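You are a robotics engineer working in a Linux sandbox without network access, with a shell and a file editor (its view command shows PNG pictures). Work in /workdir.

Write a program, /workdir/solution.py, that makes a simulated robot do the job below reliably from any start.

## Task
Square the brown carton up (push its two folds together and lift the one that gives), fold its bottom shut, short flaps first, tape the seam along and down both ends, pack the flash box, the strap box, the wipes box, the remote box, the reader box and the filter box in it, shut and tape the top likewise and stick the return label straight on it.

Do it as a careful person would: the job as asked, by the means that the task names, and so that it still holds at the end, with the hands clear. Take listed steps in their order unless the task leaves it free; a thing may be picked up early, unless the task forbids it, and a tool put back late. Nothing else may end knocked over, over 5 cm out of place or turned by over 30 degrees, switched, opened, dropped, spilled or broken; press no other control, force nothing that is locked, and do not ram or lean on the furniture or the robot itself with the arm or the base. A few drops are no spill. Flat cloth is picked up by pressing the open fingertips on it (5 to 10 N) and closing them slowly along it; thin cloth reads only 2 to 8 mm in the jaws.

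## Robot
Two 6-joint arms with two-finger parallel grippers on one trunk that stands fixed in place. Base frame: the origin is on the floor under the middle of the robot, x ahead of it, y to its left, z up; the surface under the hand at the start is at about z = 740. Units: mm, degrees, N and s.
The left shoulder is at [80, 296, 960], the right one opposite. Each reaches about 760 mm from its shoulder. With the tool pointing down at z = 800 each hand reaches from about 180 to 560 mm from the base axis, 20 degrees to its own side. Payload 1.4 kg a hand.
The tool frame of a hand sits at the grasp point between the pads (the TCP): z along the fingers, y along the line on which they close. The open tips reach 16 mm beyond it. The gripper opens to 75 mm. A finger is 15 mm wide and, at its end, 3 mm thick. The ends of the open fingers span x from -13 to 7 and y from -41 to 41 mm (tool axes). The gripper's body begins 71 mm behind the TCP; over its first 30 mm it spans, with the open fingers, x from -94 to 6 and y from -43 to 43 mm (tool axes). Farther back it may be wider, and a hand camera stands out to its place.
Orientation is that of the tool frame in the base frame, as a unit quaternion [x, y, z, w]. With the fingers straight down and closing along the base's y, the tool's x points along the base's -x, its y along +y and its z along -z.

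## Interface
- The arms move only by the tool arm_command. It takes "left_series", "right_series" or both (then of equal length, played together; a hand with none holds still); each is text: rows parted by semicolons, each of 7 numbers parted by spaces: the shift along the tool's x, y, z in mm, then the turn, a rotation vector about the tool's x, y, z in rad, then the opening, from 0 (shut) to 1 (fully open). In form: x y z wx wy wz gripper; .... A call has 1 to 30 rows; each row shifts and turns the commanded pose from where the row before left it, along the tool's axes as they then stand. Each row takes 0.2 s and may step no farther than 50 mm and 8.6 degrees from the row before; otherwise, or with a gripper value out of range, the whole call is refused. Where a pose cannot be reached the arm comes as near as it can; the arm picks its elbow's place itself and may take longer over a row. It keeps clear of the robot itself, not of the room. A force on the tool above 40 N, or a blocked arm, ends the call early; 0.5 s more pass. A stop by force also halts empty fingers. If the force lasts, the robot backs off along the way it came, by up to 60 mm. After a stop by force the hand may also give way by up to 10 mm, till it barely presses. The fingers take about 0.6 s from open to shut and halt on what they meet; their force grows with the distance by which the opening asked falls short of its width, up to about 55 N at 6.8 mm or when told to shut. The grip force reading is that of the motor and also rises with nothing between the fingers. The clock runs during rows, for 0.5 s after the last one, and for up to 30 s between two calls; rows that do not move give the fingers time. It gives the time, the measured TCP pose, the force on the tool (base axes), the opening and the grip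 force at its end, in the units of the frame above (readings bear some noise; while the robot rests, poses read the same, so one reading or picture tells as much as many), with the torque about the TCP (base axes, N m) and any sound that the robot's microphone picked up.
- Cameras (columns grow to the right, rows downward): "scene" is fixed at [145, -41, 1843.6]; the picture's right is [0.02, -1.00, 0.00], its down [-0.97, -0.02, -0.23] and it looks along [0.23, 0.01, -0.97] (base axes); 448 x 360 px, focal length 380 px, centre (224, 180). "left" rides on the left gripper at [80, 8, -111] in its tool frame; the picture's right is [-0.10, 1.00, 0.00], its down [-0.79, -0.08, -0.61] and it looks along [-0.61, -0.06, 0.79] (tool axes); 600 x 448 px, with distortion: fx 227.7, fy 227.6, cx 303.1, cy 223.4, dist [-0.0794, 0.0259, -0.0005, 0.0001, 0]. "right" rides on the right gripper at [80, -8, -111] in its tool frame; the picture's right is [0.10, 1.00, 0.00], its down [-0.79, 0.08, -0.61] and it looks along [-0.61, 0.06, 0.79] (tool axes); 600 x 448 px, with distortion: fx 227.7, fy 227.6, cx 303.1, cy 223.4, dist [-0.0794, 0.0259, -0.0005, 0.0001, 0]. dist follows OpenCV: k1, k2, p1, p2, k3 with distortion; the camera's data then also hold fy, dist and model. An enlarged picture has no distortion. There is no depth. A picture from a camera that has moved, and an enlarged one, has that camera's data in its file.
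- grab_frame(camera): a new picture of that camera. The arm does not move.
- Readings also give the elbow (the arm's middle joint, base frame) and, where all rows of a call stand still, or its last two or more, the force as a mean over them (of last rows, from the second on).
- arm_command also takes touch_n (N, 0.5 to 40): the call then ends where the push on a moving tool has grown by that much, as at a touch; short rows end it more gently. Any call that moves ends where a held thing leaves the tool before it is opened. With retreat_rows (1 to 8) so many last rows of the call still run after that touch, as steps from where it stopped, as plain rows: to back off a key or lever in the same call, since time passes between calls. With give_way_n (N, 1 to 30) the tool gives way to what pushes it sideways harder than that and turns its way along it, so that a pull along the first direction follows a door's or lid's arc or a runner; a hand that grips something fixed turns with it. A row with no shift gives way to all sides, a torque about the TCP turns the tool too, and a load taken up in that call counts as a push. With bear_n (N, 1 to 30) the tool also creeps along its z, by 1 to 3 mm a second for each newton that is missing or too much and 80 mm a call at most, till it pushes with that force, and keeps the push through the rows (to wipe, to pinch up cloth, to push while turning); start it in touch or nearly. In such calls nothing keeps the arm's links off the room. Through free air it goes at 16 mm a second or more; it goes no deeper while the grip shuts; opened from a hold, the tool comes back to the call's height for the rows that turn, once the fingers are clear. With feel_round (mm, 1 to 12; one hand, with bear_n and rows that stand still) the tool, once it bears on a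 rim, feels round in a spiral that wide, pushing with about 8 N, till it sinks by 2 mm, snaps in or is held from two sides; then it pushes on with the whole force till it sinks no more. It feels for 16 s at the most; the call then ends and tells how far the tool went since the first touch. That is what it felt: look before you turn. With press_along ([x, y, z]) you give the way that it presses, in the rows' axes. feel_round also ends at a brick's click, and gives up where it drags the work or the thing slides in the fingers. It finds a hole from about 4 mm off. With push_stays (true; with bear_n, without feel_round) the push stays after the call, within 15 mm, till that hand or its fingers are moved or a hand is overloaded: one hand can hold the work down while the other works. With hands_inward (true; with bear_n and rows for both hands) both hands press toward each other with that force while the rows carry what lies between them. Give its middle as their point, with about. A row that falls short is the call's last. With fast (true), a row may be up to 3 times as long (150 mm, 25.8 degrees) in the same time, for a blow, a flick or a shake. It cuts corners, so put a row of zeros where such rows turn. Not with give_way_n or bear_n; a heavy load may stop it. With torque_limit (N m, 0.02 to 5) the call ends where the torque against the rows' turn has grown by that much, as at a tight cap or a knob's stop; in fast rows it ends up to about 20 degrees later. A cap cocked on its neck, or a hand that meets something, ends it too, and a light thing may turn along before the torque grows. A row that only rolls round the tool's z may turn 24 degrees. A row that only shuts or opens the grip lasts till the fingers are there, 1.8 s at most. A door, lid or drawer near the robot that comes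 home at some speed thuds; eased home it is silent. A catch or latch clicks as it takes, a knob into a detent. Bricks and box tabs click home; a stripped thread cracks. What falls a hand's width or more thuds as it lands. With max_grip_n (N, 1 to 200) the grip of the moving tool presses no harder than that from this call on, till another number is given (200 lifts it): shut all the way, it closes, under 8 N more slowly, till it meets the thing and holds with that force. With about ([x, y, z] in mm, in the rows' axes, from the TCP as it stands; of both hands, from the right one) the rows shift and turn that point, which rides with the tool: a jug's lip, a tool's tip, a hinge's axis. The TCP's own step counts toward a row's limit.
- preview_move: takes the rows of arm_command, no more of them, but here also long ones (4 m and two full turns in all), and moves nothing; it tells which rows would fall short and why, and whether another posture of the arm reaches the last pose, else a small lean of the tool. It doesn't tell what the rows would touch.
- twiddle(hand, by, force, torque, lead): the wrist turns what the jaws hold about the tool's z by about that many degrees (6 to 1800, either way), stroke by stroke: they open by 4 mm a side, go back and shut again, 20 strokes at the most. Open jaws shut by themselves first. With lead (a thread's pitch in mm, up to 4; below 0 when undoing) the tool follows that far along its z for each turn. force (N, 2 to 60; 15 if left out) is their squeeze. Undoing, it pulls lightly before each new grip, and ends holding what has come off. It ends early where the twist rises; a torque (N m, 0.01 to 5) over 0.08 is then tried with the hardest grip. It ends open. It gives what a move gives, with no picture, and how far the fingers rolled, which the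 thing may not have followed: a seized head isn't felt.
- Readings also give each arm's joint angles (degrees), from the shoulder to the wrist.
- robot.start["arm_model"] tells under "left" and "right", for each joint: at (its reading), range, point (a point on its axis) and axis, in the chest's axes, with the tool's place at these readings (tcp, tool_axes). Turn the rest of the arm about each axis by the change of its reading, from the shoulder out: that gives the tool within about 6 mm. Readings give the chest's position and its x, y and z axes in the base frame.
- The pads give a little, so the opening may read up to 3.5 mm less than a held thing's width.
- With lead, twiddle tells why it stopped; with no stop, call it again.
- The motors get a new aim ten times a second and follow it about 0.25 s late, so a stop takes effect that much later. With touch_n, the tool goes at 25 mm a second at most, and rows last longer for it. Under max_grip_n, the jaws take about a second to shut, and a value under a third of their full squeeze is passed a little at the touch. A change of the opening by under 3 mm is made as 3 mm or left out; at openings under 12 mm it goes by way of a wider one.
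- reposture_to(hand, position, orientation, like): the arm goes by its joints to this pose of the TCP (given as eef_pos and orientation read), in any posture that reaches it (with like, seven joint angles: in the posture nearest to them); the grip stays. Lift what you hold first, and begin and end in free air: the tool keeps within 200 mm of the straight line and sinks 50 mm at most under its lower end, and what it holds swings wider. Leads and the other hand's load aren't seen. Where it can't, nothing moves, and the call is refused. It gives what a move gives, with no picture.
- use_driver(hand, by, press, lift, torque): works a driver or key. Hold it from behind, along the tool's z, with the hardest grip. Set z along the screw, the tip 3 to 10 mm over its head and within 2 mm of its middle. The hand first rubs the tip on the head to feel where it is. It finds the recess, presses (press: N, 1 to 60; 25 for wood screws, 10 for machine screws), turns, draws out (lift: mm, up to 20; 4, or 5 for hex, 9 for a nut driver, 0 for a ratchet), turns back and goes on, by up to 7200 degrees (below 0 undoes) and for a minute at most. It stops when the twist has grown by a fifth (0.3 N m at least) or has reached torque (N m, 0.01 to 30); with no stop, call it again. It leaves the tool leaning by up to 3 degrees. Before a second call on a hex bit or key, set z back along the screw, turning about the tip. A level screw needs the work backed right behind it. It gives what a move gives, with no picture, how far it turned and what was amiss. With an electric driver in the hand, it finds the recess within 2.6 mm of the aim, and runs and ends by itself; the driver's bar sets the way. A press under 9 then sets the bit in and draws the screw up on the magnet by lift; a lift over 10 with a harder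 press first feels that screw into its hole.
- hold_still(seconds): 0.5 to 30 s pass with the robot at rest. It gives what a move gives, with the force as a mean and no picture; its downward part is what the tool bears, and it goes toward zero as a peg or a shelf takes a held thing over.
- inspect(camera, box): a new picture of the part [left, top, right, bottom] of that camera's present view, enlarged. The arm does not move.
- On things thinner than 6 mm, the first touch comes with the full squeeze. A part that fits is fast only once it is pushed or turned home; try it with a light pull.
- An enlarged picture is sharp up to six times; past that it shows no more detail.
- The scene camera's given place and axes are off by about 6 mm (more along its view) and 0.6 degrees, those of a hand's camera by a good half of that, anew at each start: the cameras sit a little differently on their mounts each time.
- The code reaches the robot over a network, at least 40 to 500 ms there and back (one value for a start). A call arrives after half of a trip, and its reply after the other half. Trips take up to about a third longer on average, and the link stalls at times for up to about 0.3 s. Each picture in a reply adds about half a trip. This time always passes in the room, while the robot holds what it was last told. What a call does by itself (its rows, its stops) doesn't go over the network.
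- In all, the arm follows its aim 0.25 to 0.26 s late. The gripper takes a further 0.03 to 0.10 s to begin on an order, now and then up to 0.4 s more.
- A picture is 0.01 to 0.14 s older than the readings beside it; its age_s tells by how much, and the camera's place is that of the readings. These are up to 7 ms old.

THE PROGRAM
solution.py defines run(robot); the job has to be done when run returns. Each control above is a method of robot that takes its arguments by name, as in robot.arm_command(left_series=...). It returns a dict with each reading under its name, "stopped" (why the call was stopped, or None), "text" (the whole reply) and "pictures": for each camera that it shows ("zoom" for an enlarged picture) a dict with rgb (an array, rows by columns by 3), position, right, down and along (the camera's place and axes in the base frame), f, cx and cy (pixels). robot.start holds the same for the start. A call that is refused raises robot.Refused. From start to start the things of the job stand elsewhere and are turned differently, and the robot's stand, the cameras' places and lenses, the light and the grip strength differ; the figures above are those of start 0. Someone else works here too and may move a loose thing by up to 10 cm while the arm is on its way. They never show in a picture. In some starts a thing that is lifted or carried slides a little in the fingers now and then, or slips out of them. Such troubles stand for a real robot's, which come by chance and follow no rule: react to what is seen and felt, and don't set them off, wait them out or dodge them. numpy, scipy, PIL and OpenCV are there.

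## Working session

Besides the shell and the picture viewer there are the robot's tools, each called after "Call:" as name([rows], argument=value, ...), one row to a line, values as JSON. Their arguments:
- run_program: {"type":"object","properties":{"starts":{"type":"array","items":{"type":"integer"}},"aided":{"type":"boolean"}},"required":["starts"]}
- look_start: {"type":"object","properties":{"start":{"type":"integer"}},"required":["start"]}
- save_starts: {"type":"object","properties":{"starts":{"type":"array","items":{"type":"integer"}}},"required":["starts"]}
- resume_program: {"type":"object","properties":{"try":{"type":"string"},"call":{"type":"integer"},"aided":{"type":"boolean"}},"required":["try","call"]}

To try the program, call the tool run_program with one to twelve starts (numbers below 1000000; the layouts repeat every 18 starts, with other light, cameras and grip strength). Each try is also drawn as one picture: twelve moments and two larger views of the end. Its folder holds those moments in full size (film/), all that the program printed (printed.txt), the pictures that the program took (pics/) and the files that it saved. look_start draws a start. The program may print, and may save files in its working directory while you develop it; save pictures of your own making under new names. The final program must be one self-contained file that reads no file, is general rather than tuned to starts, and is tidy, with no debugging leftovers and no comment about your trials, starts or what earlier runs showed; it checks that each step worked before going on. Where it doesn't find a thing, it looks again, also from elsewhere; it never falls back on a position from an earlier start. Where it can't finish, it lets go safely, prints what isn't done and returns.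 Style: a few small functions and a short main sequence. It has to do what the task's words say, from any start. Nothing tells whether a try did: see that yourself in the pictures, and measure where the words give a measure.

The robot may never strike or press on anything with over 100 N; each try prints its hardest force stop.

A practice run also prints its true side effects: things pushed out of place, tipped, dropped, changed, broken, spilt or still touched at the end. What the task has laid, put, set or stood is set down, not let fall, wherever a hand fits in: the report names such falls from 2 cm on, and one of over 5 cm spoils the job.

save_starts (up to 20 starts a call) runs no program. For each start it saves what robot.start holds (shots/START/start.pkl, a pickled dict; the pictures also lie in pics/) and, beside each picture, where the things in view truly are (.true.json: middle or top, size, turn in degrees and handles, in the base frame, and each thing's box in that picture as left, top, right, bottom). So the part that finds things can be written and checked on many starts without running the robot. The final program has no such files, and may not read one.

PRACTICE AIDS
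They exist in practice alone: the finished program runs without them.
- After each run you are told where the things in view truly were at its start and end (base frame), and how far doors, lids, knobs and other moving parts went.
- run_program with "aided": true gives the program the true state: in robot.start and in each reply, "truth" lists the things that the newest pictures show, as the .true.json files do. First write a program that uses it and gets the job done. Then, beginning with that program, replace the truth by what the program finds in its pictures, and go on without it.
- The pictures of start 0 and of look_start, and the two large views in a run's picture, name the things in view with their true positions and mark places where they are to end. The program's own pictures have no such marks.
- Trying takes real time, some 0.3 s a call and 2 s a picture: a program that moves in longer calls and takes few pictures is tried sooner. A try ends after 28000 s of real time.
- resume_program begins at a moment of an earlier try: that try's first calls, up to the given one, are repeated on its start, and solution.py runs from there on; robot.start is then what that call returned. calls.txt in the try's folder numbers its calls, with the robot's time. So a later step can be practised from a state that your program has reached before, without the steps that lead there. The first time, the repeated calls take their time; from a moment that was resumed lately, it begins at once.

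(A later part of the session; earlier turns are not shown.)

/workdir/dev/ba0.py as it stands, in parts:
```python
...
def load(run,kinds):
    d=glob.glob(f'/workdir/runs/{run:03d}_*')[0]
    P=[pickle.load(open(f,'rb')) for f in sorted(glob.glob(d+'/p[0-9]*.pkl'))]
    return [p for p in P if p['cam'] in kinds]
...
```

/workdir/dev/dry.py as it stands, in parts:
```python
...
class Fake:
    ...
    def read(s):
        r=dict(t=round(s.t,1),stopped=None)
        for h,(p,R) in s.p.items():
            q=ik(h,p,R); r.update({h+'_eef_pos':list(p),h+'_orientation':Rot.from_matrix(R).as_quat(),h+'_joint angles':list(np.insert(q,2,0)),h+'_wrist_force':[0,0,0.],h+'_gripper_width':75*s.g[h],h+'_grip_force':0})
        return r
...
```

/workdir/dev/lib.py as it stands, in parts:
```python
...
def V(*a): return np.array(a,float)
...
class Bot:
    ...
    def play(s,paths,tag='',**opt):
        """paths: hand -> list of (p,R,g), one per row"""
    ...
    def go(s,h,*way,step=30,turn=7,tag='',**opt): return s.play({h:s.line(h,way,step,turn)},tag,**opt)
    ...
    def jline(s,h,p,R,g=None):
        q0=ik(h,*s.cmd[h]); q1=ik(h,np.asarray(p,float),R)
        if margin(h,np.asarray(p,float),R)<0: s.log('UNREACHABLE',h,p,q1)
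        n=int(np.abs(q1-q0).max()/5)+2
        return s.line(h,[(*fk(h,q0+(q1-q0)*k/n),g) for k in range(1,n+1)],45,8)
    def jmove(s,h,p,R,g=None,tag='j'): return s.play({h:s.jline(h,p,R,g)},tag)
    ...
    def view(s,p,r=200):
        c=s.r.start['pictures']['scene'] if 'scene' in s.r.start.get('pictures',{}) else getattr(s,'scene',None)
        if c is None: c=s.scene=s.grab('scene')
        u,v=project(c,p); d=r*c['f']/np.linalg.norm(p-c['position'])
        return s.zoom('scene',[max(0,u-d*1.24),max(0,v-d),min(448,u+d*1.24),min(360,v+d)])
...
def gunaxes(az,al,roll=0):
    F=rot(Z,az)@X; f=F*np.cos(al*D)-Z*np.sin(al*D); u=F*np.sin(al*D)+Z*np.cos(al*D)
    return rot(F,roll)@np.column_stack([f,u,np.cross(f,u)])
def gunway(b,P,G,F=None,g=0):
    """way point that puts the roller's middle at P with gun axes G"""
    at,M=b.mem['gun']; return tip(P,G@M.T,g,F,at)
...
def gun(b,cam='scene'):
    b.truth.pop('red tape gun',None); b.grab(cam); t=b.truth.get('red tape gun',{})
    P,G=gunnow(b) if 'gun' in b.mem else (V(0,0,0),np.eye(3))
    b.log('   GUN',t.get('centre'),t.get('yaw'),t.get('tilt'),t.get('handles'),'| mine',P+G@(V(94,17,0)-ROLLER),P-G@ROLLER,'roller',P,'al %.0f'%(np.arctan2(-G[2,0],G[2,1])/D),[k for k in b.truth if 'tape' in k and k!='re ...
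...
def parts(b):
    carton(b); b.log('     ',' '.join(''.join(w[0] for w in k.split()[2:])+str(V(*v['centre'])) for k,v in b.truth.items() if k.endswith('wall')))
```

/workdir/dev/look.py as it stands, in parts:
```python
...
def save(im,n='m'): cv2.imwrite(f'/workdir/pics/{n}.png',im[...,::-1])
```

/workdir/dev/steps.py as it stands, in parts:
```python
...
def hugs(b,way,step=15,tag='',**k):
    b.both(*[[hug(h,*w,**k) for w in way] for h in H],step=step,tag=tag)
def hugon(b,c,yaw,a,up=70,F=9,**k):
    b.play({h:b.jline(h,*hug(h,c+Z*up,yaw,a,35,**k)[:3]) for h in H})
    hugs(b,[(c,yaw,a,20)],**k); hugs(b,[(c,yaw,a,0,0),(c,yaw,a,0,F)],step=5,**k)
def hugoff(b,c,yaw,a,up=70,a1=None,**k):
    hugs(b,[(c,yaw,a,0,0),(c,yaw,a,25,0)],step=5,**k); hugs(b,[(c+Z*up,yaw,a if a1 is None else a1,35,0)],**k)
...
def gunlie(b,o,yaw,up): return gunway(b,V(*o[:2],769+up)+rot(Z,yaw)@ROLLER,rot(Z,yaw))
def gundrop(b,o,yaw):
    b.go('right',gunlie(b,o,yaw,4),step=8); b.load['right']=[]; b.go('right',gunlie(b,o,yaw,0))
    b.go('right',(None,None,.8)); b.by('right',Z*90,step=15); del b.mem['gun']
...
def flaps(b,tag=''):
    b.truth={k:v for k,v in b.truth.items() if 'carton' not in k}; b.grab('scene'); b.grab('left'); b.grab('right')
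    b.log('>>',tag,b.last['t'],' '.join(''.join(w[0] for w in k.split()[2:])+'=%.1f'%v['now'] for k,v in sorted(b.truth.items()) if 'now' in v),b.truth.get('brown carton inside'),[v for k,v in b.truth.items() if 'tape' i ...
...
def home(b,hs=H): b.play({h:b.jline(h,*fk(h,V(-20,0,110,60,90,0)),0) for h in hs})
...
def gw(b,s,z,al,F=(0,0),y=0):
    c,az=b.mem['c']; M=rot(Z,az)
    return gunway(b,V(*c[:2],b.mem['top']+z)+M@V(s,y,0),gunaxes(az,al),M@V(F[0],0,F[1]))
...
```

View /workdir/start0/pics/000_left.png

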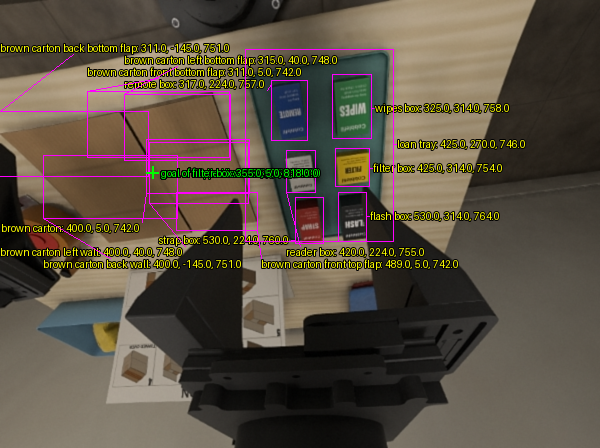

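```bash
cd /workdir; cat > dev/exp.py <<'E'
from steps import *
def quarter2(b,c,yaw,end,far,a0=62,F=8,half=76.5,c1=None):
    k=dict(half=half); low=c[2]-740
    hugon(b,c,yaw,a0,F=F,up=60,**k); way=[]
    for t in range(0,91,15):
        p=c+(V(*end,0)-c)*t/90; p[2]=740+low*np.cos(t*D)+far*np.sin(t*D)+14
        way.append((p,yaw*max(0,1-t/45),a0-t,0,F))
    hugs(b,way,**k); parts(b)
    p=V(*end,740+far-2); hugs(b,[(p,0,a0-90,0,F)],step=4,**k)
    hugoff(b,p,0,a0-90,40,0,**k); parts(b)
def run(robot):
    b=Bot(robot); c,az=b.mem['c']
    o=V(305,-425,0)
    b.play({'left':b.jline('left',*fk('left',V(-20,0,110,60,90,0)),0)})
    b.jmove('right',*gunway(b,V(380,-150,1010),gunaxes(20,45))[:2])
    b.jmove('right',*gunlie(b,o,80,90)[:2]); gundrop(b,o,80); home(b); gun(b)
    quarter2(b,c+Z*866,az,(350,0),110); b.view(V(400,0,850),200)
E
cd dev; python3 dry.py 74 159
```

```text
UNREACHABLE right [ 270.2 -168.7 1167. ] [ -8.3   0.2  93.9 144.2  20.4 164.1]
CLIPPED right [ 23.1  -6.5 105.8  87.1  48.2  90.4]
CLIPPED right [ 23.1  -6.5 105.8  87.1  48.2  90.4]
CLIPPED right [  0.5  -3.   99.4 127.3  27.2 141.4]
CLIPPED right [-10.9  -0.7  97.9 140.6  20.7 161. ]
#178 t=341.0  r tip[ 350.  -113.7  883.5] e[-0. -0.  0.] r[-0. -0. -0.] F[0. 0. 0.] w0.0 q[ 16  17 109  45  63  23]  
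```

```bash
cd /workdir; python3 - <<'E'
s=open('dev/exp.py').read()
s=s.replace("    b.jmove('right',*gunway(b,V(380,-150,1010),gunaxes(20,45))[:2])\n    b.jmove('right',*gunlie(b,o,80,90)[:2]);","    b.go('right',gw(b,-100,60,50),gw(b,100,60,55,y=-60))\n    b.jmove('right',*gunlie(b,o,80,230)[:2]); b.go('right',gunlie(b,o,80,40));")
s=s.replace("    o=V(305,-425,0)\n","    o=V(305,-425,0); at,M=b.mem['gun']; b.mem['gun']=(at-M@V(0,0,18),M)\n")
open('dev/exp.py','w').write(s)
E
cd dev; python3 dry.py 74 159; cat > /tmp/t.py <<'E'
import sys; sys.path.insert(0,'/workdir/dev')
from steps import *
import glob
with open(glob.glob('/workdir/runs/074_*/state.pk')[0],'rb') as f:
    while 1:
        k,st=pickle.load(f)
        if st['n']==159: break
class B: pass
b=B(); b.mem=st['mem']; o=V(305,-425,0)
q0=ik('right',*gw(b,100,60,55,y=-60)[:2]); q1=ik('right',*gunlie(b,o,80,230)[:2]); at,M=b.mem['gun']
for u in np.linspace(0,1,8):
    p,R=fk('right',q0+(q1-q0)*u); print(p+R@at,p)
E
python3 /tmp/t.py
```

```text
#178 t=334.4  r tip[ 350.  -113.7  883.5] e[-0. -0.  0.] r[-0. -0. -0.] F[0. 0. 0.] w0.0 q[ 16  17 109  45  63  23]  
[523.6 -74.  978.5] [ 453.   -30.  1152.1]
[ 451.8 -140.8  913.7] [ 468.3  -97.9 1100.6]
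[ 370.8 -172.9  890.6] [ 464.  -163.8 1058.7]
[ 308.1 -173.4  901.7] [ 445.4 -222.8 1027.3]
[ 281.6 -157.8  933.2] [ 417.9 -273.  1005.3]
[ 294.1 -146.6  968.7] [ 385.7 -314.5  991.1]
[ 333.8 -157.   993.7] [ 350.7 -348.5  982.9]
[ 379.4 -195.9  999. ] [ 313.7 -375.8  979. ]
```

Call:
resume_program(try="074_start0", call=159, aided=true)

```text
start 0: the program ran to its end; ended at 333 s after 22 calls; force stops 0; side effects: none; picture: runs/076_start0/film.png
truly, at the start (base frame, mm): brown carton middle [400.0, 5.0, 742.0], turned -90.0 degrees; flash box middle [530.0, 314.0, 764.0], turned -90.0 degrees; brown carton inside top [355.0, 5.0, 818.0], turned -90.0 degrees; strap box middle [530.0, 224.0, 760.0], turned -90.0 degrees; wipes box middle [325.0, 314.0, 758.0], turned -90.0 degrees; remote box middle [317.0, 224.0, 757.0], turned -90.0 degrees; reader box middle [420.0, 224.0, 755.0], turned -90.0 degrees; filter box middle [425.0, 314.0, 754.0], turned -90.0 degrees; return label middle [474.0, -510.0, 815.0], turned -90.0 degrees; brown carton front bottom flap middle [311.0, 5.0, 742.0], turned to 0.0 degrees (shut 90.0, open 0.0); brown carton left bottom flap middle [315.0, 40.0, 748.0], turned to 0.0 degrees (shut 90.0, open 0.0); brown carton back bottom flap middle [311.0, -145.0, 751.0], turned to 0.0 degrees (shut 90.0, open 0.0); brown carton left wall middle [400.0, 40.0, 748.0], turned to 2.0 degrees (shut 90.0, open 0.0); brown carton back wall middle [400.0, -145.0, 751.0], turned to 178.0 degrees (shut 90.0, open 0.0); loan tray middle [425.0, 270.0, 746.0], turned -90.0 degrees; brown carton front top flap middle [489.0, 5.0, 742.0], turned to 0.0 degrees (shut 90.0, open 0.0)
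truly, at the end (base frame, mm): brown carton middle [354.0, -79.0, 853.0], turned -88.0 degrees; flash box middle [530.0, 314.0, 764.0], turned -90.0 degrees; strap box middle [530.0, 224.0, 760.0], turned -90.0 degrees; wipes box middle [325.0, 314.0, 758.0], turned -90.0 degrees; remote box middle [317.0, 224.0, 757.0], turned -90.0 degrees; reader box middle [420.0, 224.0, 755.0], turned -90.0 degrees; filter box middle [425.0, 314.0, 754.0], turned -90.0 degrees; return label middle [474.0, -510.0, 815.0], turned -90.0 degrees; brown carton back wall middle [351.0, 74.0, 854.0], turned to 89.9 degrees (shut 90.0, open 0.0); brown carton front top flap middle [265.0, -81.0, 853.0], turned to 0.7 degrees (shut 90.0, open 0.0); brown carton back top flap middle [262.0, 72.0, 854.0], turned to 0.4 degrees (shut 90.0, open 0.0); brown carton back bottom flap middle [402.0, 37.0, 854.0], turned to 90.2 degrees (shut 90.0, open 0.0); brown carton front bottom flap middle [404.0, -40.0, 853.0], turned to 90.2 degrees (shut 90.0, open 0.0); brown carton left bottom flap middle [399.0, -1.0, 927.0], turned to 89.9 degrees (shut 90.0, open 0.0); brown carton left wall middle [353.0, -2.0, 965.0], turned to 90.1 degrees (shut 90.0, open 0.0); brown carton left top flap middle [268.0, -4.0, 965.0], turned to 0.0 degrees (shut 90.0, open 0.0)
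truly, parts that move: brown carton front bottom flap turns from 90 (shut) to 0 (open) degrees: 0 at the start, 0 to 90.3 on the way, 90.2 at the end; brown carton left bottom flap turns from 90 (shut) to 0 (open) degrees: 0 at the start, 0 to 90.2 on the way, 89.9 at the end; brown carton back bottom flap turns from 90 (shut) to 0 (open) degrees: 0 at the start, 0 to 90.3 on the way, 90.2 at the end; brown carton left wall turns from 90 (shut) to 0 (open) degrees: 2 at the start, 2 to 90.1 on the way, 90.1 at the end; brown carton back wall turns from 90 (shut) to 0 (open) degrees: 178 at the start, 89.9 to 178 on the way, 89.9 at the end; brown carton front top flap turns from 90 (shut) to 0 (open) degrees: 0 at the start, 0 to 2.6 on the way, 0.7 at the end; brown carton left top flap turns from 90 (shut) to 0 (open) degrees: 0 at the start, 0 to 0 on the way, 0 at the end; brown carton right bottom flap turns from 90 (shut) to 0 (open) degrees: 90 at the start, 90 to 90 on the way, 90 at the end
```

```bash
cd /workdir; W=200 tools/l 30 | sed "s/ r\[[^]]*\]//; s/w0.0//"; python3 tools/pm.py -c 2 -k scenez,scene 179-190
```

```text
/workdir/runs/076_start0
#160 t=287.1 l tip[320.5 392.7 933.6] e[2.8 -1.1 -2.3] F[1.2 -0.2 0.3]  q[-19 0 112 59 90 4] 
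#161 t=289.9 r tip[454.3 -31.6 1150.2] e[0.2 -0.1 0.] F[-3.2 0. -4.9] w21.8 q[22 -6 108 4 49 -41] 
#162 t=296.8 j r tip[417. -285.7 1001.9] e[6.6 1.8 3.6] F[1.8 -1. -4.3] w21.8 q[-13 0 103 50 66 27] 
#163 t=301.1 j r tip[317.9 -374. 979.2] e[3.7 -0.4 -0.8] F[-1. 1.1 -4.3] w21.8 q[-34 5 101 79 76 69] 
#164 t=303.2 r tip[318.4 -375.2 792.] e[4.2 -1.5 2.] F[0.1 0. -3.5] w21.8 q[-34 21 127 36 76 69] 
#165 t=304.9 r tip[317.1 -375.2 755.4] e[2.9 -1.5 1.4] F[-1. 0.2 -2.3] w21.8 q[-34 28 129 28 76 69] 
#166 t=305.8 r tip[316.7 -376.3 750.3] e[2.6 -2.6 0.3] F[-0.6 -0.9 1.9] w21.8 q[-34 29 129 27 77 70] 
#167 t=306.9 r tip[316.8 -375.1 750.9] e[2.7 -1.5 0.9] F[-1. 0.1 -0.4] w59.8 q[-34 29 129 27 76 70] 
#168 t=308.8 r tip[314.4 -372.2 836.9] e[0.4 1.2 -3.1] F[-0.9 0.9 0.4] w59.8 q[-34 15 124 48 76 70] 
#169 t=312.6 l tip[320. 392.5 933.3] e[2.3 -1.3 -2.6] F[-0.2 0.5 -0.2]  q[-19 0 112 59 90 4] 
#169 t=312.6 r tip[321.6 -390.2 933.8] e[4. 3.5 -2.1] F[0.5 -0.2 0.1]  q[-20 0 112 58 89 4] 
 GUN [307.0, -334.0, 769.0] 80.0 0 [[308.0, -429.0, 769.0]] | mine [-144.5 50.5 0.] [-238.5 33.5 0.] roller [0. 0. 0.] al -0 []
#171 t=317.3 l tip[486.3 121.4 924.3] e[0.4 0.4 0.5] F[0.3 -0.7 0.9]  q[11 12 128 -19 57 -1] 
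#171 t=317.3 r tip[416.9 -94.8 921.7] e[1.3 0.6 -2.1] F[0.6 -0.7 -0.4]  q[36 -4 147 -27 112 29] 
#172 t=319.1 l tip[481. 105.9 864.6] e[-0.2 -0.6 0.8] F[0.8 -0.6 1.2]  q[13 22 133 -35 59 0] 
#172 t=319.1 r tip[423.6 -79.1 865.] e[3.3 2. 1.1] F[-0.5 -0.6 0.1]  q[38 12 149 -45 113 30] 
#173 t=321.5 l tip[476. 86.9 863.9] e[1. -0.7 -0.] F[0.3 6.9 0.4]  q[17 22 134 -37 61 2] 
#173 t=321.5 r tip[429.1 -58.9 866.6] e[2.6 3.1 2.6] F[-2.4 -8.2 0.8]  q[40 14 145 -44 115 31] 
#174 t=326.1 l tip[346.1 79.4 857.] e[-1.7 0.6 -2.9] F[-1.9 8.8 -0.1]  q[19 47 78 74 56 24] 
#174 t=326.1 r tip[350.2 -77.7 858.8] e[2.3 1.1 -1.2] F[-3.5 -8.6 -0.1]  q[18 46 79 72 55 24] 
 CARTON [356.0, -79.0, 862.0] -36.0 92 bbf=90 btf=0 bw=90 fbf=90 ftf=1 lbf=90 ltf=0 lw=90
 bw[351. 75. 858.] lw[349. 1. 972.]
#176 t=327.9 l tip[347.3 78.6 851.9] e[-0.6 -0.2 8.] F[1. 8.7 3.3]  q[19 48 78 73 56 24] 
#176 t=327.9 r tip[350.1 -77.8 849.7] e[2.2 1.1 5.8] F[1.2 -8.4 2.2]  q[18 47 79 71 55 24] 
#177 t=330.4 l tip[348.6 102.5 841.8] e[0.8 -1.2 -2.3] F[0.1 0.1 0.]  q[16 48 80 72 56 20] 
#177 t=330.4 r tip[348.4 -100.7 842.2] e[0.7 3. -1.9] F[1.2 0.2 0.]  q[15 47 81 72 56 21] 
#178 t=331.9 l tip[351.3 114. 880.8] e[1.4 0.3 -2.7] F[0.7 -1. -0.2]  q[17 19 107 46 64 22] 
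#178 t=331.9 r tip[354.3 -112.2 882.5] e[4.4 1.5 -1.] F[1.1 0.6 0.6]  q[16 18 108 45 63 22] 
 CARTON [354.0, -79.0, 853.0] -88.0 90 bbf=90 btf=0 bw=90 fbf=90 ftf=1 lbf=90 ltf=0 lw=90 rtf=1
 bw[351. 74. 854.] lw[353. -2. 965.]
/workdir/runs/076_start0 (896, 720) 3
```

```bash
cd /workdir; python3 - <<'E'
s=open('dev/exp.py').read()
a=s.index('def quarter2'); e=s.index('def run')
open('dev/steps.py','a').write(s[a:e])
open('dev/exp.py','w').write('''from steps import *
def run(robot):
    b=Bot(robot); c,az=b.mem['c']
    quarter2(b,c+Z*866,az,(405,0),110,a0=69)
    quarter2(b,V(385,0,852),0,(400,0),73,a0=64); home(b); flaps(b); b.view(V(400,0,850),200)
''')
E
cd dev; python3 dry.py 76 169
```

```text
#188 t=370.2  r tip[ 317.6 -393.8  936. ] e[-0.  0.  0.] r[-0. -0. -0.] F[0. 0. 0.] w0.0 q[-21  -1 112  58  89   4]  
```

Call:
resume_program(try="076_start0", call=169, aided=true)

```text
start 0: the program crashed; ended at 313 s after 0 calls; force stops 0; side effects: none; picture: runs/077_start0/film.png
truly, at the start (base frame, mm): brown carton middle [400.0, 5.0, 742.0], turned -90.0 degrees; flash box middle [530.0, 314.0, 764.0], turned -90.0 degrees; brown carton inside top [355.0, 5.0, 818.0], turned -90.0 degrees; strap box middle [530.0, 224.0, 760.0], turned -90.0 degrees; wipes box middle [325.0, 314.0, 758.0], turned -90.0 degrees; remote box middle [317.0, 224.0, 757.0], turned -90.0 degrees; reader box middle [420.0, 224.0, 755.0], turned -90.0 degrees; filter box middle [425.0, 314.0, 754.0], turned -90.0 degrees; return label middle [474.0, -510.0, 815.0], turned -90.0 degrees; brown carton front bottom flap middle [311.0, 5.0, 742.0], turned to 0.0 degrees (shut 90.0, open 0.0); brown carton left bottom flap middle [315.0, 40.0, 748.0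], turned to 0.0 degrees (shut 90.0, open 0.0); brown carton back bottom flap middle [311.0, -145.0, 751.0], turned to 0.0 degrees (shut 90.0, open 0.0); brown carton left wall middle [400.0, 40.0, 748.0], turned to 2.0 degrees (shut 90.0, open 0.0); brown carton back wall middle [400.0, -145.0, 751.0], turned to 178.0 degrees (shut 90.0, open 0.0); loan tray middle [425.0, 270.0, 746.0], turned -90.0 degrees; brown carton front top flap middle [489.0, 5.0, 742.0], turned to 0.0 degrees (shut 90.0, open 0.0)
truly, at the end (base frame, mm): brown carton middle [424.0, -56.0, 866.0], turned -18.0 degrees; flash box middle [530.0, 314.0, 764.0], turned -90.0 degrees; brown carton inside top [447.0, 17.0, 911.0], turned -18.0 degrees; strap box middle [530.0, 224.0, 760.0], turned -90.0 degrees; wipes box middle [325.0, 314.0, 758.0], turned -90.0 degrees; remote box middle [317.0, 224.0, 757.0], turned -90.0 degrees; reader box middle [420.0, 224.0, 755.0], turned -90.0 degrees; filter box middle [425.0, 314.0, 754.0], turned -90.0 degrees; return label middle [474.0, -510.0, 815.0], turned -90.0 degrees; red tape gun middle [410.0, -393.0, 769.0], turned 44.0 degrees; loan tray middle [425.0, 270.0, 746.0], turned -90.0 degrees; label feeder middle [500.0, -510.0, 777.0], turned -90.0 degrees; brown carton left wall middle [341.0, 51.0, 866.0], turned to 90.1 degrees (shut 90.0, open 0.0); brown carton back wall middle [471.0, 90.0, 866.0], turned to 89.9 degrees (shut 90.0, open 0.0); brown carton left bottom flap middle [377.0, 39.0, 913.0], turned to 90.0 degrees (shut 90.0, open 0.0); brown carton back bottom flap middle [459.0, 54.0, 917.0], turned to 90.3 degrees (shut 90.0, open 0.0)
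truly, parts that move: brown carton front bottom flap turns from 90 (shut) to 0 (open) degrees: 0 at the start, 0 to 90.2 on the way, 90.2 at the end; brown carton left bottom flap turns from 90 (shut) to 0 (open) degrees: 0 at the start, 0 to 90 on the way, 90 at the end; brown carton back bottom flap turns from 90 (shut) to 0 (open) degrees: 0 at the start, 0 to 90.3 on the way, 90.3 at the end; brown carton left wall turns from 90 (shut) to 0 (open) degrees: 2 at the start, 2 to 90.1 on the way, 90.1 at the end; brown carton back wall turns from 90 (shut) to 0 (open) degrees: 178 at the start, 89.9 to 178 on the way, 89.9 at the end; brown carton front top flap turns from 90 (shut) to 0 (open) degrees: 0 at the start, 0 to 0.8 on the way, 0.8 at the end; brown carton right bottom flap turns from 90 (shut) to 0 (open) degrees: 90 at the start, 90 to 90 on the way, 90 at the end
NO STATE FOUND
```

```bash
cd /workdir; W=200 tools/l 40 | sed "s/ r\[[^]]*\]//; s/w0.0//" | grep -v '^#.* r tip'; python3 tools/pm.py -c 2 -k scenez 179-199
```

```text
/workdir/runs/077_start0Traceback (most recent call last):
  File "/workdir/tools/pm.py", line 24, in <module>
    W=max(i.width for i in ims)
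ValueError: max() iterable argument is empty
```

View /workdir/pics/m.png

```text
The path /workdir/pics/m.png does not exist. Please provide a valid path.
```

```bash
cd /workdir; ls runs/077_start0 runs/077_start0/film; tail -12 runs/077_start0/calls.txt | cut -c1-200; tail -26 runs/076_start0/calls.txt | cut -c1-120 | head -14
```

```text
runs/077_start0:
calls.txt
film
film.png
log.txt
printed.txt
solution.py
state.pk

runs/077_start0/film:
00_282s.png
01_282s.png
02_297s.png
03_297s.png
04_297s.png
05_297s.png
06_312s.png
07_312s.png
08_312s.png
09_312s.png
10_313s.png
11_313s.png
158 281.5 s grab_frame
159 283.8 s arm_command
160 287.1 s arm_command
161 289.9 s arm_command
162 296.8 s arm_command
163 300.7 s arm_command
164 302.8 s arm_command
165 304.6 s arm_command
166 305.4 s arm_command
167 306.7 s arm_command
168 308.7 s arm_command
169 312.5 s arm_command
156 281.0 s grab_frame
157 281.3 s grab_frame
158 281.5 s grab_frame
159 283.8 s arm_command
160 287.1 s arm_command
161 289.9 s arm_command
162 296.8 s arm_command
163 301.1 s arm_command
164 303.2 s arm_command
165 304.9 s arm_command
166 305.8 s arm_command
167 306.9 s arm_command
168 308.8 s arm_command
169 312.6 s arm_command
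```

View /workdir/runs/077_start0/film.png

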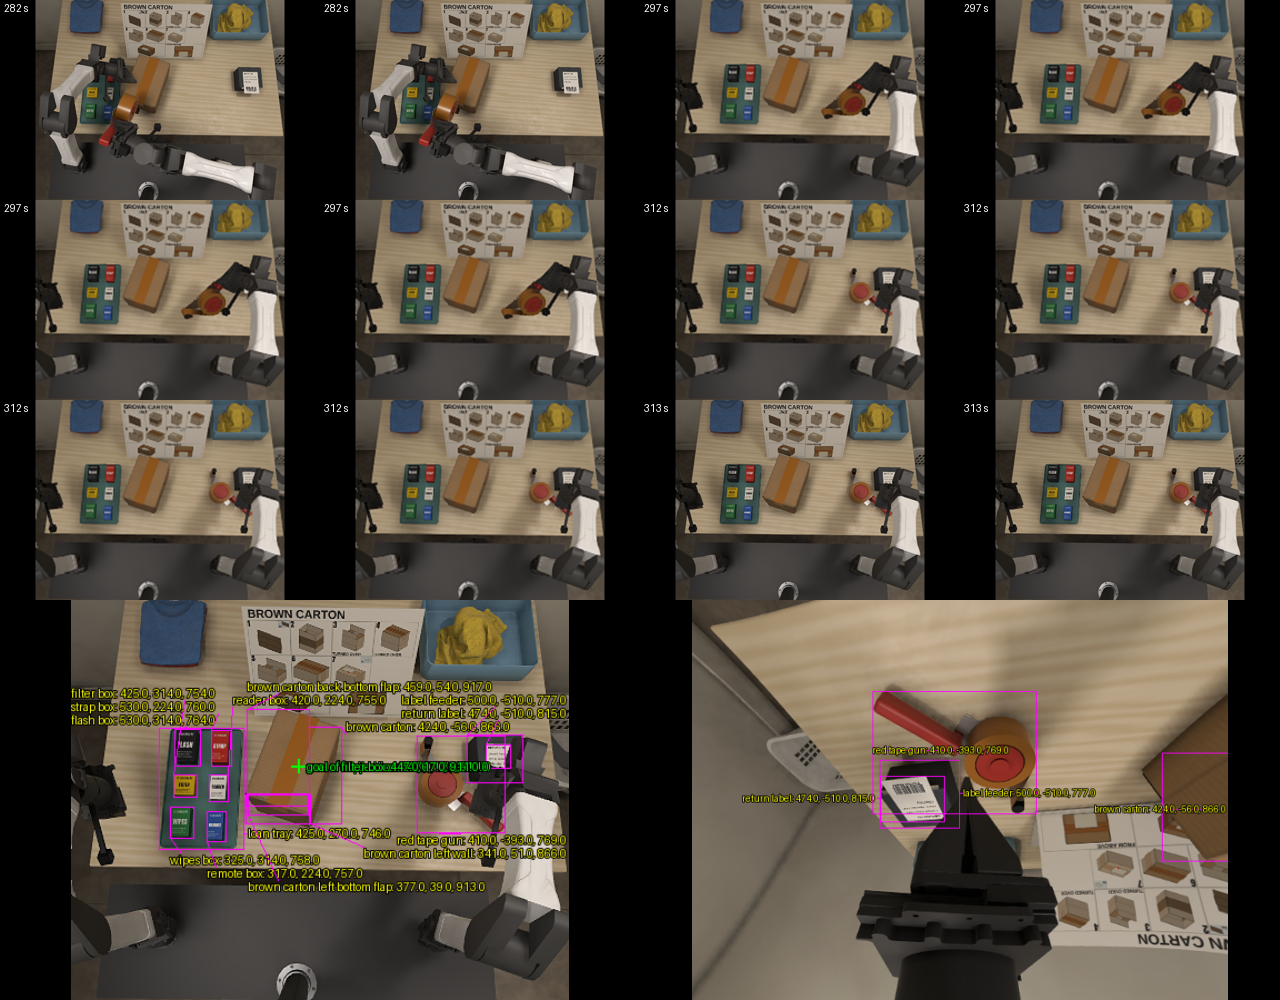

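```bash
cd /workdir; cat > dev/exp.py <<'E'
from steps import *
def run(robot):
    b=Bot(robot); c,az=b.mem['c']
    o=V(305,-425,0); at,M=b.mem['gun']; b.mem['gun']=(at-M@V(0,0,18),M)
    b.play({'left':b.jline('left',*fk('left',V(-20,0,110,60,90,0)),0)})
    b.go('right',gw(b,-100,60,50),gw(b,100,60,55,y=-60))
    b.jmove('right',*gunlie(b,o,80,230)[:2]); b.go('right',gunlie(b,o,80,40)); gundrop(b,o,80); home(b); gun(b)
    quarter2(b,c+Z*866,az,(405,0),110,a0=69)
    quarter2(b,V(385,0,852),0,(400,0),73,a0=64); home(b); flaps(b); b.view(V(400,0,850),200)
E
cd dev; python3 dry.py 74 159
```

```text
#189 t=365.6  r tip[ 317.6 -393.8  936. ] e[-0.  0.  0.] r[-0. -0. -0.] F[0. 0. 0.] w0.0 q[-21  -1 112  58  89   4]  
```

Call:
resume_program(try="074_start0", call=159, aided=true)

```text
start 0: the program ran to its end; ended at 356 s after 35 calls; force stops 0; side effects: none; picture: runs/078_start0/film.png
truly, at the start (base frame, mm): brown carton middle [400.0, 5.0, 742.0], turned -90.0 degrees; flash box middle [530.0, 314.0, 764.0], turned -90.0 degrees; brown carton inside top [355.0, 5.0, 818.0], turned -90.0 degrees; strap box middle [530.0, 224.0, 760.0], turned -90.0 degrees; wipes box middle [325.0, 314.0, 758.0], turned -90.0 degrees; remote box middle [317.0, 224.0, 757.0], turned -90.0 degrees; reader box middle [420.0, 224.0, 755.0], turned -90.0 degrees; filter box middle [425.0, 314.0, 754.0], turned -90.0 degrees; return label middle [474.0, -510.0, 815.0], turned -90.0 degrees; brown carton front bottom flap middle [311.0, 5.0, 742.0], turned to 0.0 degrees (shut 90.0, open 0.0); brown carton left bottom flap middle [315.0, 40.0, 748.0], turned to 0.0 degrees (shut 90.0, open 0.0); brown carton back bottom flap middle [311.0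, -145.0, 751.0], turned to 0.0 degrees (shut 90.0, open 0.0); brown carton left wall middle [400.0, 40.0, 748.0], turned to 2.0 degrees (shut 90.0, open 0.0); brown carton back wall middle [400.0, -145.0, 751.0], turned to 178.0 degrees (shut 90.0, open 0.0); loan tray middle [425.0, 270.0, 746.0], turned -90.0 degrees; brown carton front top flap middle [489.0, 5.0, 742.0], turned to 0.0 degrees (shut 90.0, open 0.0)
truly, at the end (base frame, mm): brown carton middle [407.0, -79.0, 792.0], turned -180.0 degrees; flash box middle [530.0, 314.0, 764.0], turned -90.0 degrees; brown carton inside top [406.0, -2.0, 748.0], turned -180.0 degrees; strap box middle [530.0, 224.0, 760.0], turned -90.0 degrees; wipes box middle [325.0, 314.0, 758.0], turned -90.0 degrees; remote box middle [317.0, 224.0, 757.0], turned -90.0 degrees; reader box middle [420.0, 224.0, 755.0], turned -90.0 degrees; filter box middle [425.0, 314.0, 754.0], turned -90.0 degrees; return label middle [474.0, -510.0, 815.0], turned -90.0 degrees; red tape gun middle [308.0, -334.0, 769.0], turned 80.0 degrees; loan tray middle [425.0, 270.0, 746.0], turned -90.0 degrees; label feeder middle [500.0, -510.0, 777.0], turned -90.0 degrees; brown carton front top flap middle [407.0, -79.0, 881.0], turned to 0.7 degrees (shut 90.0, open 0.0); brown carton back top flap middle [406.0, 74.0, 881.0], turned to 0.5 degrees (shut 90.0, open 0.0); brown carton back wall middle [406.0, 75.0, 792.0], turned to 89.9 degrees (shut 90.0, open 0.0); brown carton right top flap middle [296.0, -3.0, 877.0], turned to 1.1 degrees (shut 90.0, open 0.0)
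truly, parts that move: brown carton front bottom flap turns from 90 (shut) to 0 (open) degrees: 0 at the start, 0 to 90.2 on the way, 90.2 at the end; brown carton left bottom flap turns from 90 (shut) to 0 (open) degrees: 0 at the start, 0 to 90 on the way, 89.9 at the end; brown carton back bottom flap turns from 90 (shut) to 0 (open) degrees: 0 at the start, 0 to 90.3 on the way, 90.2 at the end; brown carton left wall turns from 90 (shut) to 0 (open) degrees: 2 at the start, 2 to 90.1 on the way, 90.1 at the end; brown carton back wall turns from 90 (shut) to 0 (open) degrees: 178 at the start, 89.9 to 178 on the way, 89.9 at the end; brown carton front top flap turns from 90 (shut) to 0 (open) degrees: 0 at the start, 0 to 0.8 on the way, 0.7 at the end; brown carton right bottom flap turns from 90 (shut) to 0 (open) degrees: 90 at the start, 89.9 to 90 on the way, 89.9 at the end; brown carton back top flap turns from 90 (shut) to 0 (open) degrees: 0.5 at the start, 0.4 to 0.5 on the way, 0.5 at the end
```

```bash
cd /workdir; W=200 tools/l 52 | sed "s/ r\[[^]]*\]//; s/w0.0//" | grep -v '^#1[78].* r tip\|^#16[4-9]'; python3 tools/pm.py -c 2 -k scenez 179-199
```

```text
/workdir/runs/078_start0
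resumed from /workdir/runs/074_start0/state.pk 159
#160 t=287.1 l tip[321.2 393.2 933.6] e[3.5 -0.6 -2.4] F[1.2 -0.5 0.5]  q[-19 0 112 58 90 4] 
#161 t=289.8 r tip[454.1 -32. 1150.] e[0. -0.5 -0.2] F[-2.8 0. -4.6] w21.8 q[22 -6 107 4 49 -41] 
#162 t=296.6 j r tip[416.9 -285.8 1002.2] e[6.5 1.7 3.9] F[0.6 -0.7 -4.6] w21.8 q[-13 0 103 50 66 27] 
#163 t=301.0 j r tip[317.2 -373.5 978.9] e[3.1 0.1 -1.1] F[-1. 0.7 -3.9] w21.8 q[-34 4 101 79 76 69] 
 GUN [308.0, -334.0, 769.0] 80.0 0 [[309.0, -429.0, 769.0]] | mine [-144.5 50.5 0.] [-238.5 33.5 0.] roller [0. 0. 0.] al -0 []
#171 t=317.8 l tip[487.5 121.4 925.5] e[1.4 0.6 1.1] F[-0.9 0.3 0.1]  q[10 12 134 -34 56 0] 
#172 t=319.5 l tip[481.6 105.9 864.8] e[0.2 -0.6 0.3] F[0. 0.3 -0.2]  q[13 24 138 -51 58 1] 
#173 t=321.8 l tip[475.8 86.7 865.8] e[0.6 -0.7 1.3] F[2. 8.5 0.8]  q[16 25 139 -52 61 3] 
#174 t=326.5 l tip[403. 78.3 857.] e[-0.4 -0.6 -2.7] F[-1.4 7.4 -1.1]  q[18 53 62 76 58 23] 
 CARTON [410.0, -79.0, 863.0] -35.0 92 bbf=90 btf=0 bw=90 fbf=90 ftf=1 lbf=90 ltf=0 lw=90 rtf=0
 bw[406. 74. 859.] lw[403. 1. 972.]
#176 t=328.3 l tip[403.1 78. 851.2] e[-0.3 -0.8 7.4] F[1. 7.2 1.8]  q[18 54 63 75 58 23] 
#177 t=330.6 l tip[402.8 102.7 840.2] e[-0.5 -1.1 -3.7] F[0.5 0.2 -0.5]  q[15 54 66 75 58 19] 
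#178 t=332.1 l tip[405.1 114.6 880.1] e[0.2 0.9 -3.4] F[2.7 -0.4 0.7]  q[15 30 91 52 64 20] 
 CARTON [409.0, -79.0, 853.0] -88.0 90 bbf=90 btf=0 bw=90 fbf=90 ftf=1 lbf=90 ltf=0 lw=90 rtf=1
 bw[406. 74. 854.] lw[407. -2. 965.]
#180 t=337.2 l tip[390.1 113.7 908.6] e[1.1 0. -1.4] F[0.9 0.8 0.1]  q[27 -7 157 -36 88 15] 
#181 t=338.9 l tip[389.8 98.5 850.6] e[0.8 -0.1 0.5] F[0.1 0.6 1.5]  q[31 13 160 -60 91 16] 
#182 t=341.2 l tip[388.2 78.1 851.4] e[-0.8 -0.4 1.3] F[0.8 8. 1.5]  q[35 14 158 -59 94 18] 
#183 t=345.8 l tip[397.4 79.8 820.2] e[-0.6 1. -2.6] F[-2.2 8.5 -0.2]  q[18 60 60 77 57 22] 
 CARTON [407.0, -79.0, 801.0] -179.0 91 bbf=90 btf=0 bw=90 fbf=90 ftf=1 lbf=90 rbf=90 rw=90
 bw[405. 75. 798.] rw[294. -3. 802.]
#185 t=347.6 l tip[398.7 78.6 813.3] e[0.7 -0.2 6.4] F[0.1 8.2 2.3]  q[18 61 60 76 57 22] 
#186 t=349.9 l tip[397.6 102.5 802.8] e[-0.4 -1.2 -4.1] F[-2.5 0.1 0.1]  q[15 61 63 74 57 19] 
#187 t=351.6 l tip[400.2 112.6 843.9] e[0.4 -1.1 -2.6] F[0.8 0.5 -0.7]  q[15 32 96 44 63 20] 
 CARTON [407.0, -79.0, 792.0] -180.0 90 bbf=90 btf=0 bw=90 fbf=90 ftf=1 ltf=0 rtf=1 rw=90
 bw[406. 75. 792.] rw[295. -3. 792.]
#189 t=354.5 l tip[322.1 392.2 933.7] e[4.4 -1.4 -2.2] F[0.7 0.1 -0.2]  q[-19 0 111 59 89 4] 
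>> 354.5 btf=0.5 bw=89.9 ftf=0.7 rtf=1.1 {'name': 'brown carton inside', 'top': [406.0, -2.0, 748.0], 'size': [208.0, 138.0], 'yaw': -180.0} []
/workdir/runs/078_start0 (448, 360) 1
```

View /workdir/pics/m.png

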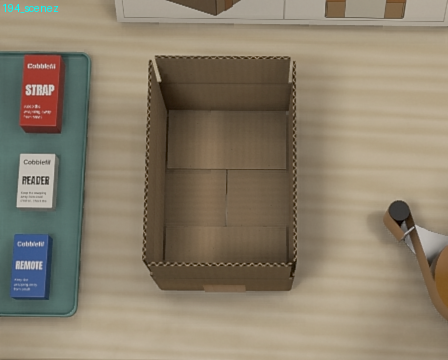

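```bash
cd /workdir; python3 - <<'E'
import json,glob,numpy as np
for n in range(18):
    T={}
    for f in glob.glob(f'shots/{n}/pics/*.true.json'):
        for t in json.load(open(f))['things']: T[t['name']]=t
    tr=T.get('loan tray'); 
    s=f"{n:2d} tray {tr['centre'][:2]} {tr['yaw']:.0f} |"
    a=np.radians(tr['yaw']+90); M=np.array([[np.cos(a),np.sin(a)],[-np.sin(a),np.cos(a)]])
    for k in 'flash strap wipes remote reader filter'.split():
        t=T.get(k+' box')
        if t:
            d=M@(np.array(t['centre'][:2])-tr['centre'][:2]); s+=f" {k[:3]}({d[0]:.0f},{d[1]:.0f},{t['yaw']-tr['yaw']:.0f})"
    c=T.get('brown carton'); g=T.get('red tape gun'); l=T.get('return label')
    s+=' | C'+(str([int(v) for v in c['centre'][:2]]+[int(c['yaw'])]) if c else '')+' G'+(str([int(v) for v in g['centre'][:2]]+[int(g['yaw'])]) if g else '')+' L'+(str([int(v) for v in l['centre'][:2]]+[int(l['yaw'])]) if l else '')
    print(s.replace('.0','').replace(', ',','))
E
```

```text
 0 tray [425,270] -90 | fla(105,44,0) str(105,-46,0) wip(-100,44,0) rem(-108,-46,0) rea(-5,-46,0) fil(0,44,0) | C[400,5,-90] G L[474,-510,-90]
 1 tray [397,374] -94 | fla(105,42,0) str(105,-47,0) wip(-99,44,0) rem(-108,-46,0) rea(-6,-47,0) fil(-0,43,0) | C[300,104,-57] G L[478,-452,-93]
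 2 tray [405,314] -89 | fla(105,44,0) str(105,-46,0) wip(-100,45,0) rem(-108,-46,0) rea(-5,-46,0) fil(-0,44,0) | C[422,66,-112] G L[491,-486,-99]Traceback (most recent call last):
  File "<stdin>", line 7, in <module>
TypeError: 'NoneType' object is not subscriptable
```

```bash
cd /workdir; python3 - <<'E'
import json,glob,numpy as np
for n in range(18):
    T={}
    for f in glob.glob(f'shots/{n}/pics/*.true.json'):
        for t in json.load(open(f))['things']: T[t['name']]=t
    tr=T.get('loan tray'); s=f'{n:2d} '
    if tr:
        s+=f"tray {tr['centre'][:2]} {tr['yaw']:.0f} |"
    for k in 'flash strap wipes remote reader filter'.split():
        t=T.get(k+' box')
        if t and (k in('flash','remote') or not tr): s+=f" {k[:3]}({t['centre'][0]:.0f},{t['centre'][1]:.0f},{t['yaw']:.0f})"
    c=T.get('brown carton'); g=T.get('red tape gun'); l=T.get('return label')
    s+=' | C'+(str([int(v) for v in c['centre'][:2]]+[int(c['yaw'])]) if c else '')+' G'+(str([int(v) for v in g['centre'][:2]]+[int(g['yaw'])]) if g else '')+' L'+(str([int(v) for v in l['centre'][:2]]+[int(l['yaw'])]) if l else '')
    print(s.replace('.0','').replace(', ',','))
E
python3 - <<'E'
from PIL import Image
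import pickle
m=Image.new('RGB',(6*300,3*241))
for n in range(18):
    s=pickle.load(open(f'/workdir/shots/{n}/start.pkl','rb'))
    m.paste(Image.fromarray(s['pictures']['scene']['rgb']).resize((300,241),Image.LANCZOS),((n%6)*300,(n//6)*241))
m.save('/workdir/pics/m.png')
E
```

```text
 0 tray [425,270] -90 | fla(530,314,-90) rem(317,224,-90) | C[400,5,-90] G L[474,-510,-90]
 1 tray [397,374] -94 | fla(505,409,-94) rem(286,336,-94) | C[300,104,-57] G L[478,-452,-93]
 2 tray [405,314] -89 | fla(509,360,-89) rem(298,266,-89) | C[422,66,-112] G L[491,-486,-99]
 3  fla(448,382,95) str(439,472,95) wip(652,401,95) rem(651,492,95) rea(549,482,95) fil(552,392,95) | C[500,205,-90] G[525,-155,10] L[574,-310,-90]
 4 tray [499,296] -86 | fla(601,347,-86) rem(394,243,-86) | C[455,44,-73] G L[566,-476,-99]
 5 tray [393,324] -90 | fla(498,368,-90) rem(285,279,-90) | C[319,81,-70] G L[446,-467,-104]
 6 tray [495,236] -94 | fla(603,273,-94) rem(384,197,-94) | C[424,-20,-99] G L[549,-546,-94]
 7  fla(541,483,-76) str(563,396,-76) wip(342,433,-76) rem(356,344,-76) rea(456,369,-76) fil(439,458,-76) | C[409,137,-89] G L[541,-407,-89]
 8 tray [490,368] -93 | fla(597,406,-93) rem(379,328,-93) | C[405,108,-97] G L[484,-455,-90]
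 9  fla(675,360,-88) str(678,270,-88) wip(470,352,-88) rem(465,262,-88) rea(568,266,-88) fil(570,356,-88) | C[542,69,-105] G L[607,-470,-84]
10 tray [475,470] -90 | fla(580,514,-90) rem(367,424,-90) | C[409,175,-71] G[501,-142,24] L[575,-346,-118]
11  fla(635,508,-91) str(634,418,-91) wip(430,511,-91) rem(421,422,-91) rea(524,420,-91) fil(530,510,-91) | C[514,215,-68] G[514,-129,7] L[624,-329,-89]
12  fla(584,364,-90) str(583,274,-90) wip(379,365,-90) rem(370,275,-90) rea(473,275,-90) fil(479,365,-90) | C[397,62,-71] G L[550,-477,-111]
13 tray [410,374] -91 | fla(515,416,-91) rem(301,329,-91) | C[394,127,-93] G L[513,-462,-56]
14 tray [525,320] -90 | fla(630,364,-90) rem(417,274,-90) | C G[497,-290,10] L[617,-485,-82]
15 tray [381,372] -93 | fla(488,411,-93) rem(271,331,-93) | C[391,107,-99] G L[363,-450,-80]
16 tray [453,323] -85 | fla(553,377,-85) rem(350,267,-85) | C[500,48,-92] G L[540,-485,-71]
17 tray [421,418] -86 | fla(522,470,-86) rem(317,364,-86) | C[371,156,-94] G L[423,-415,-67]
```

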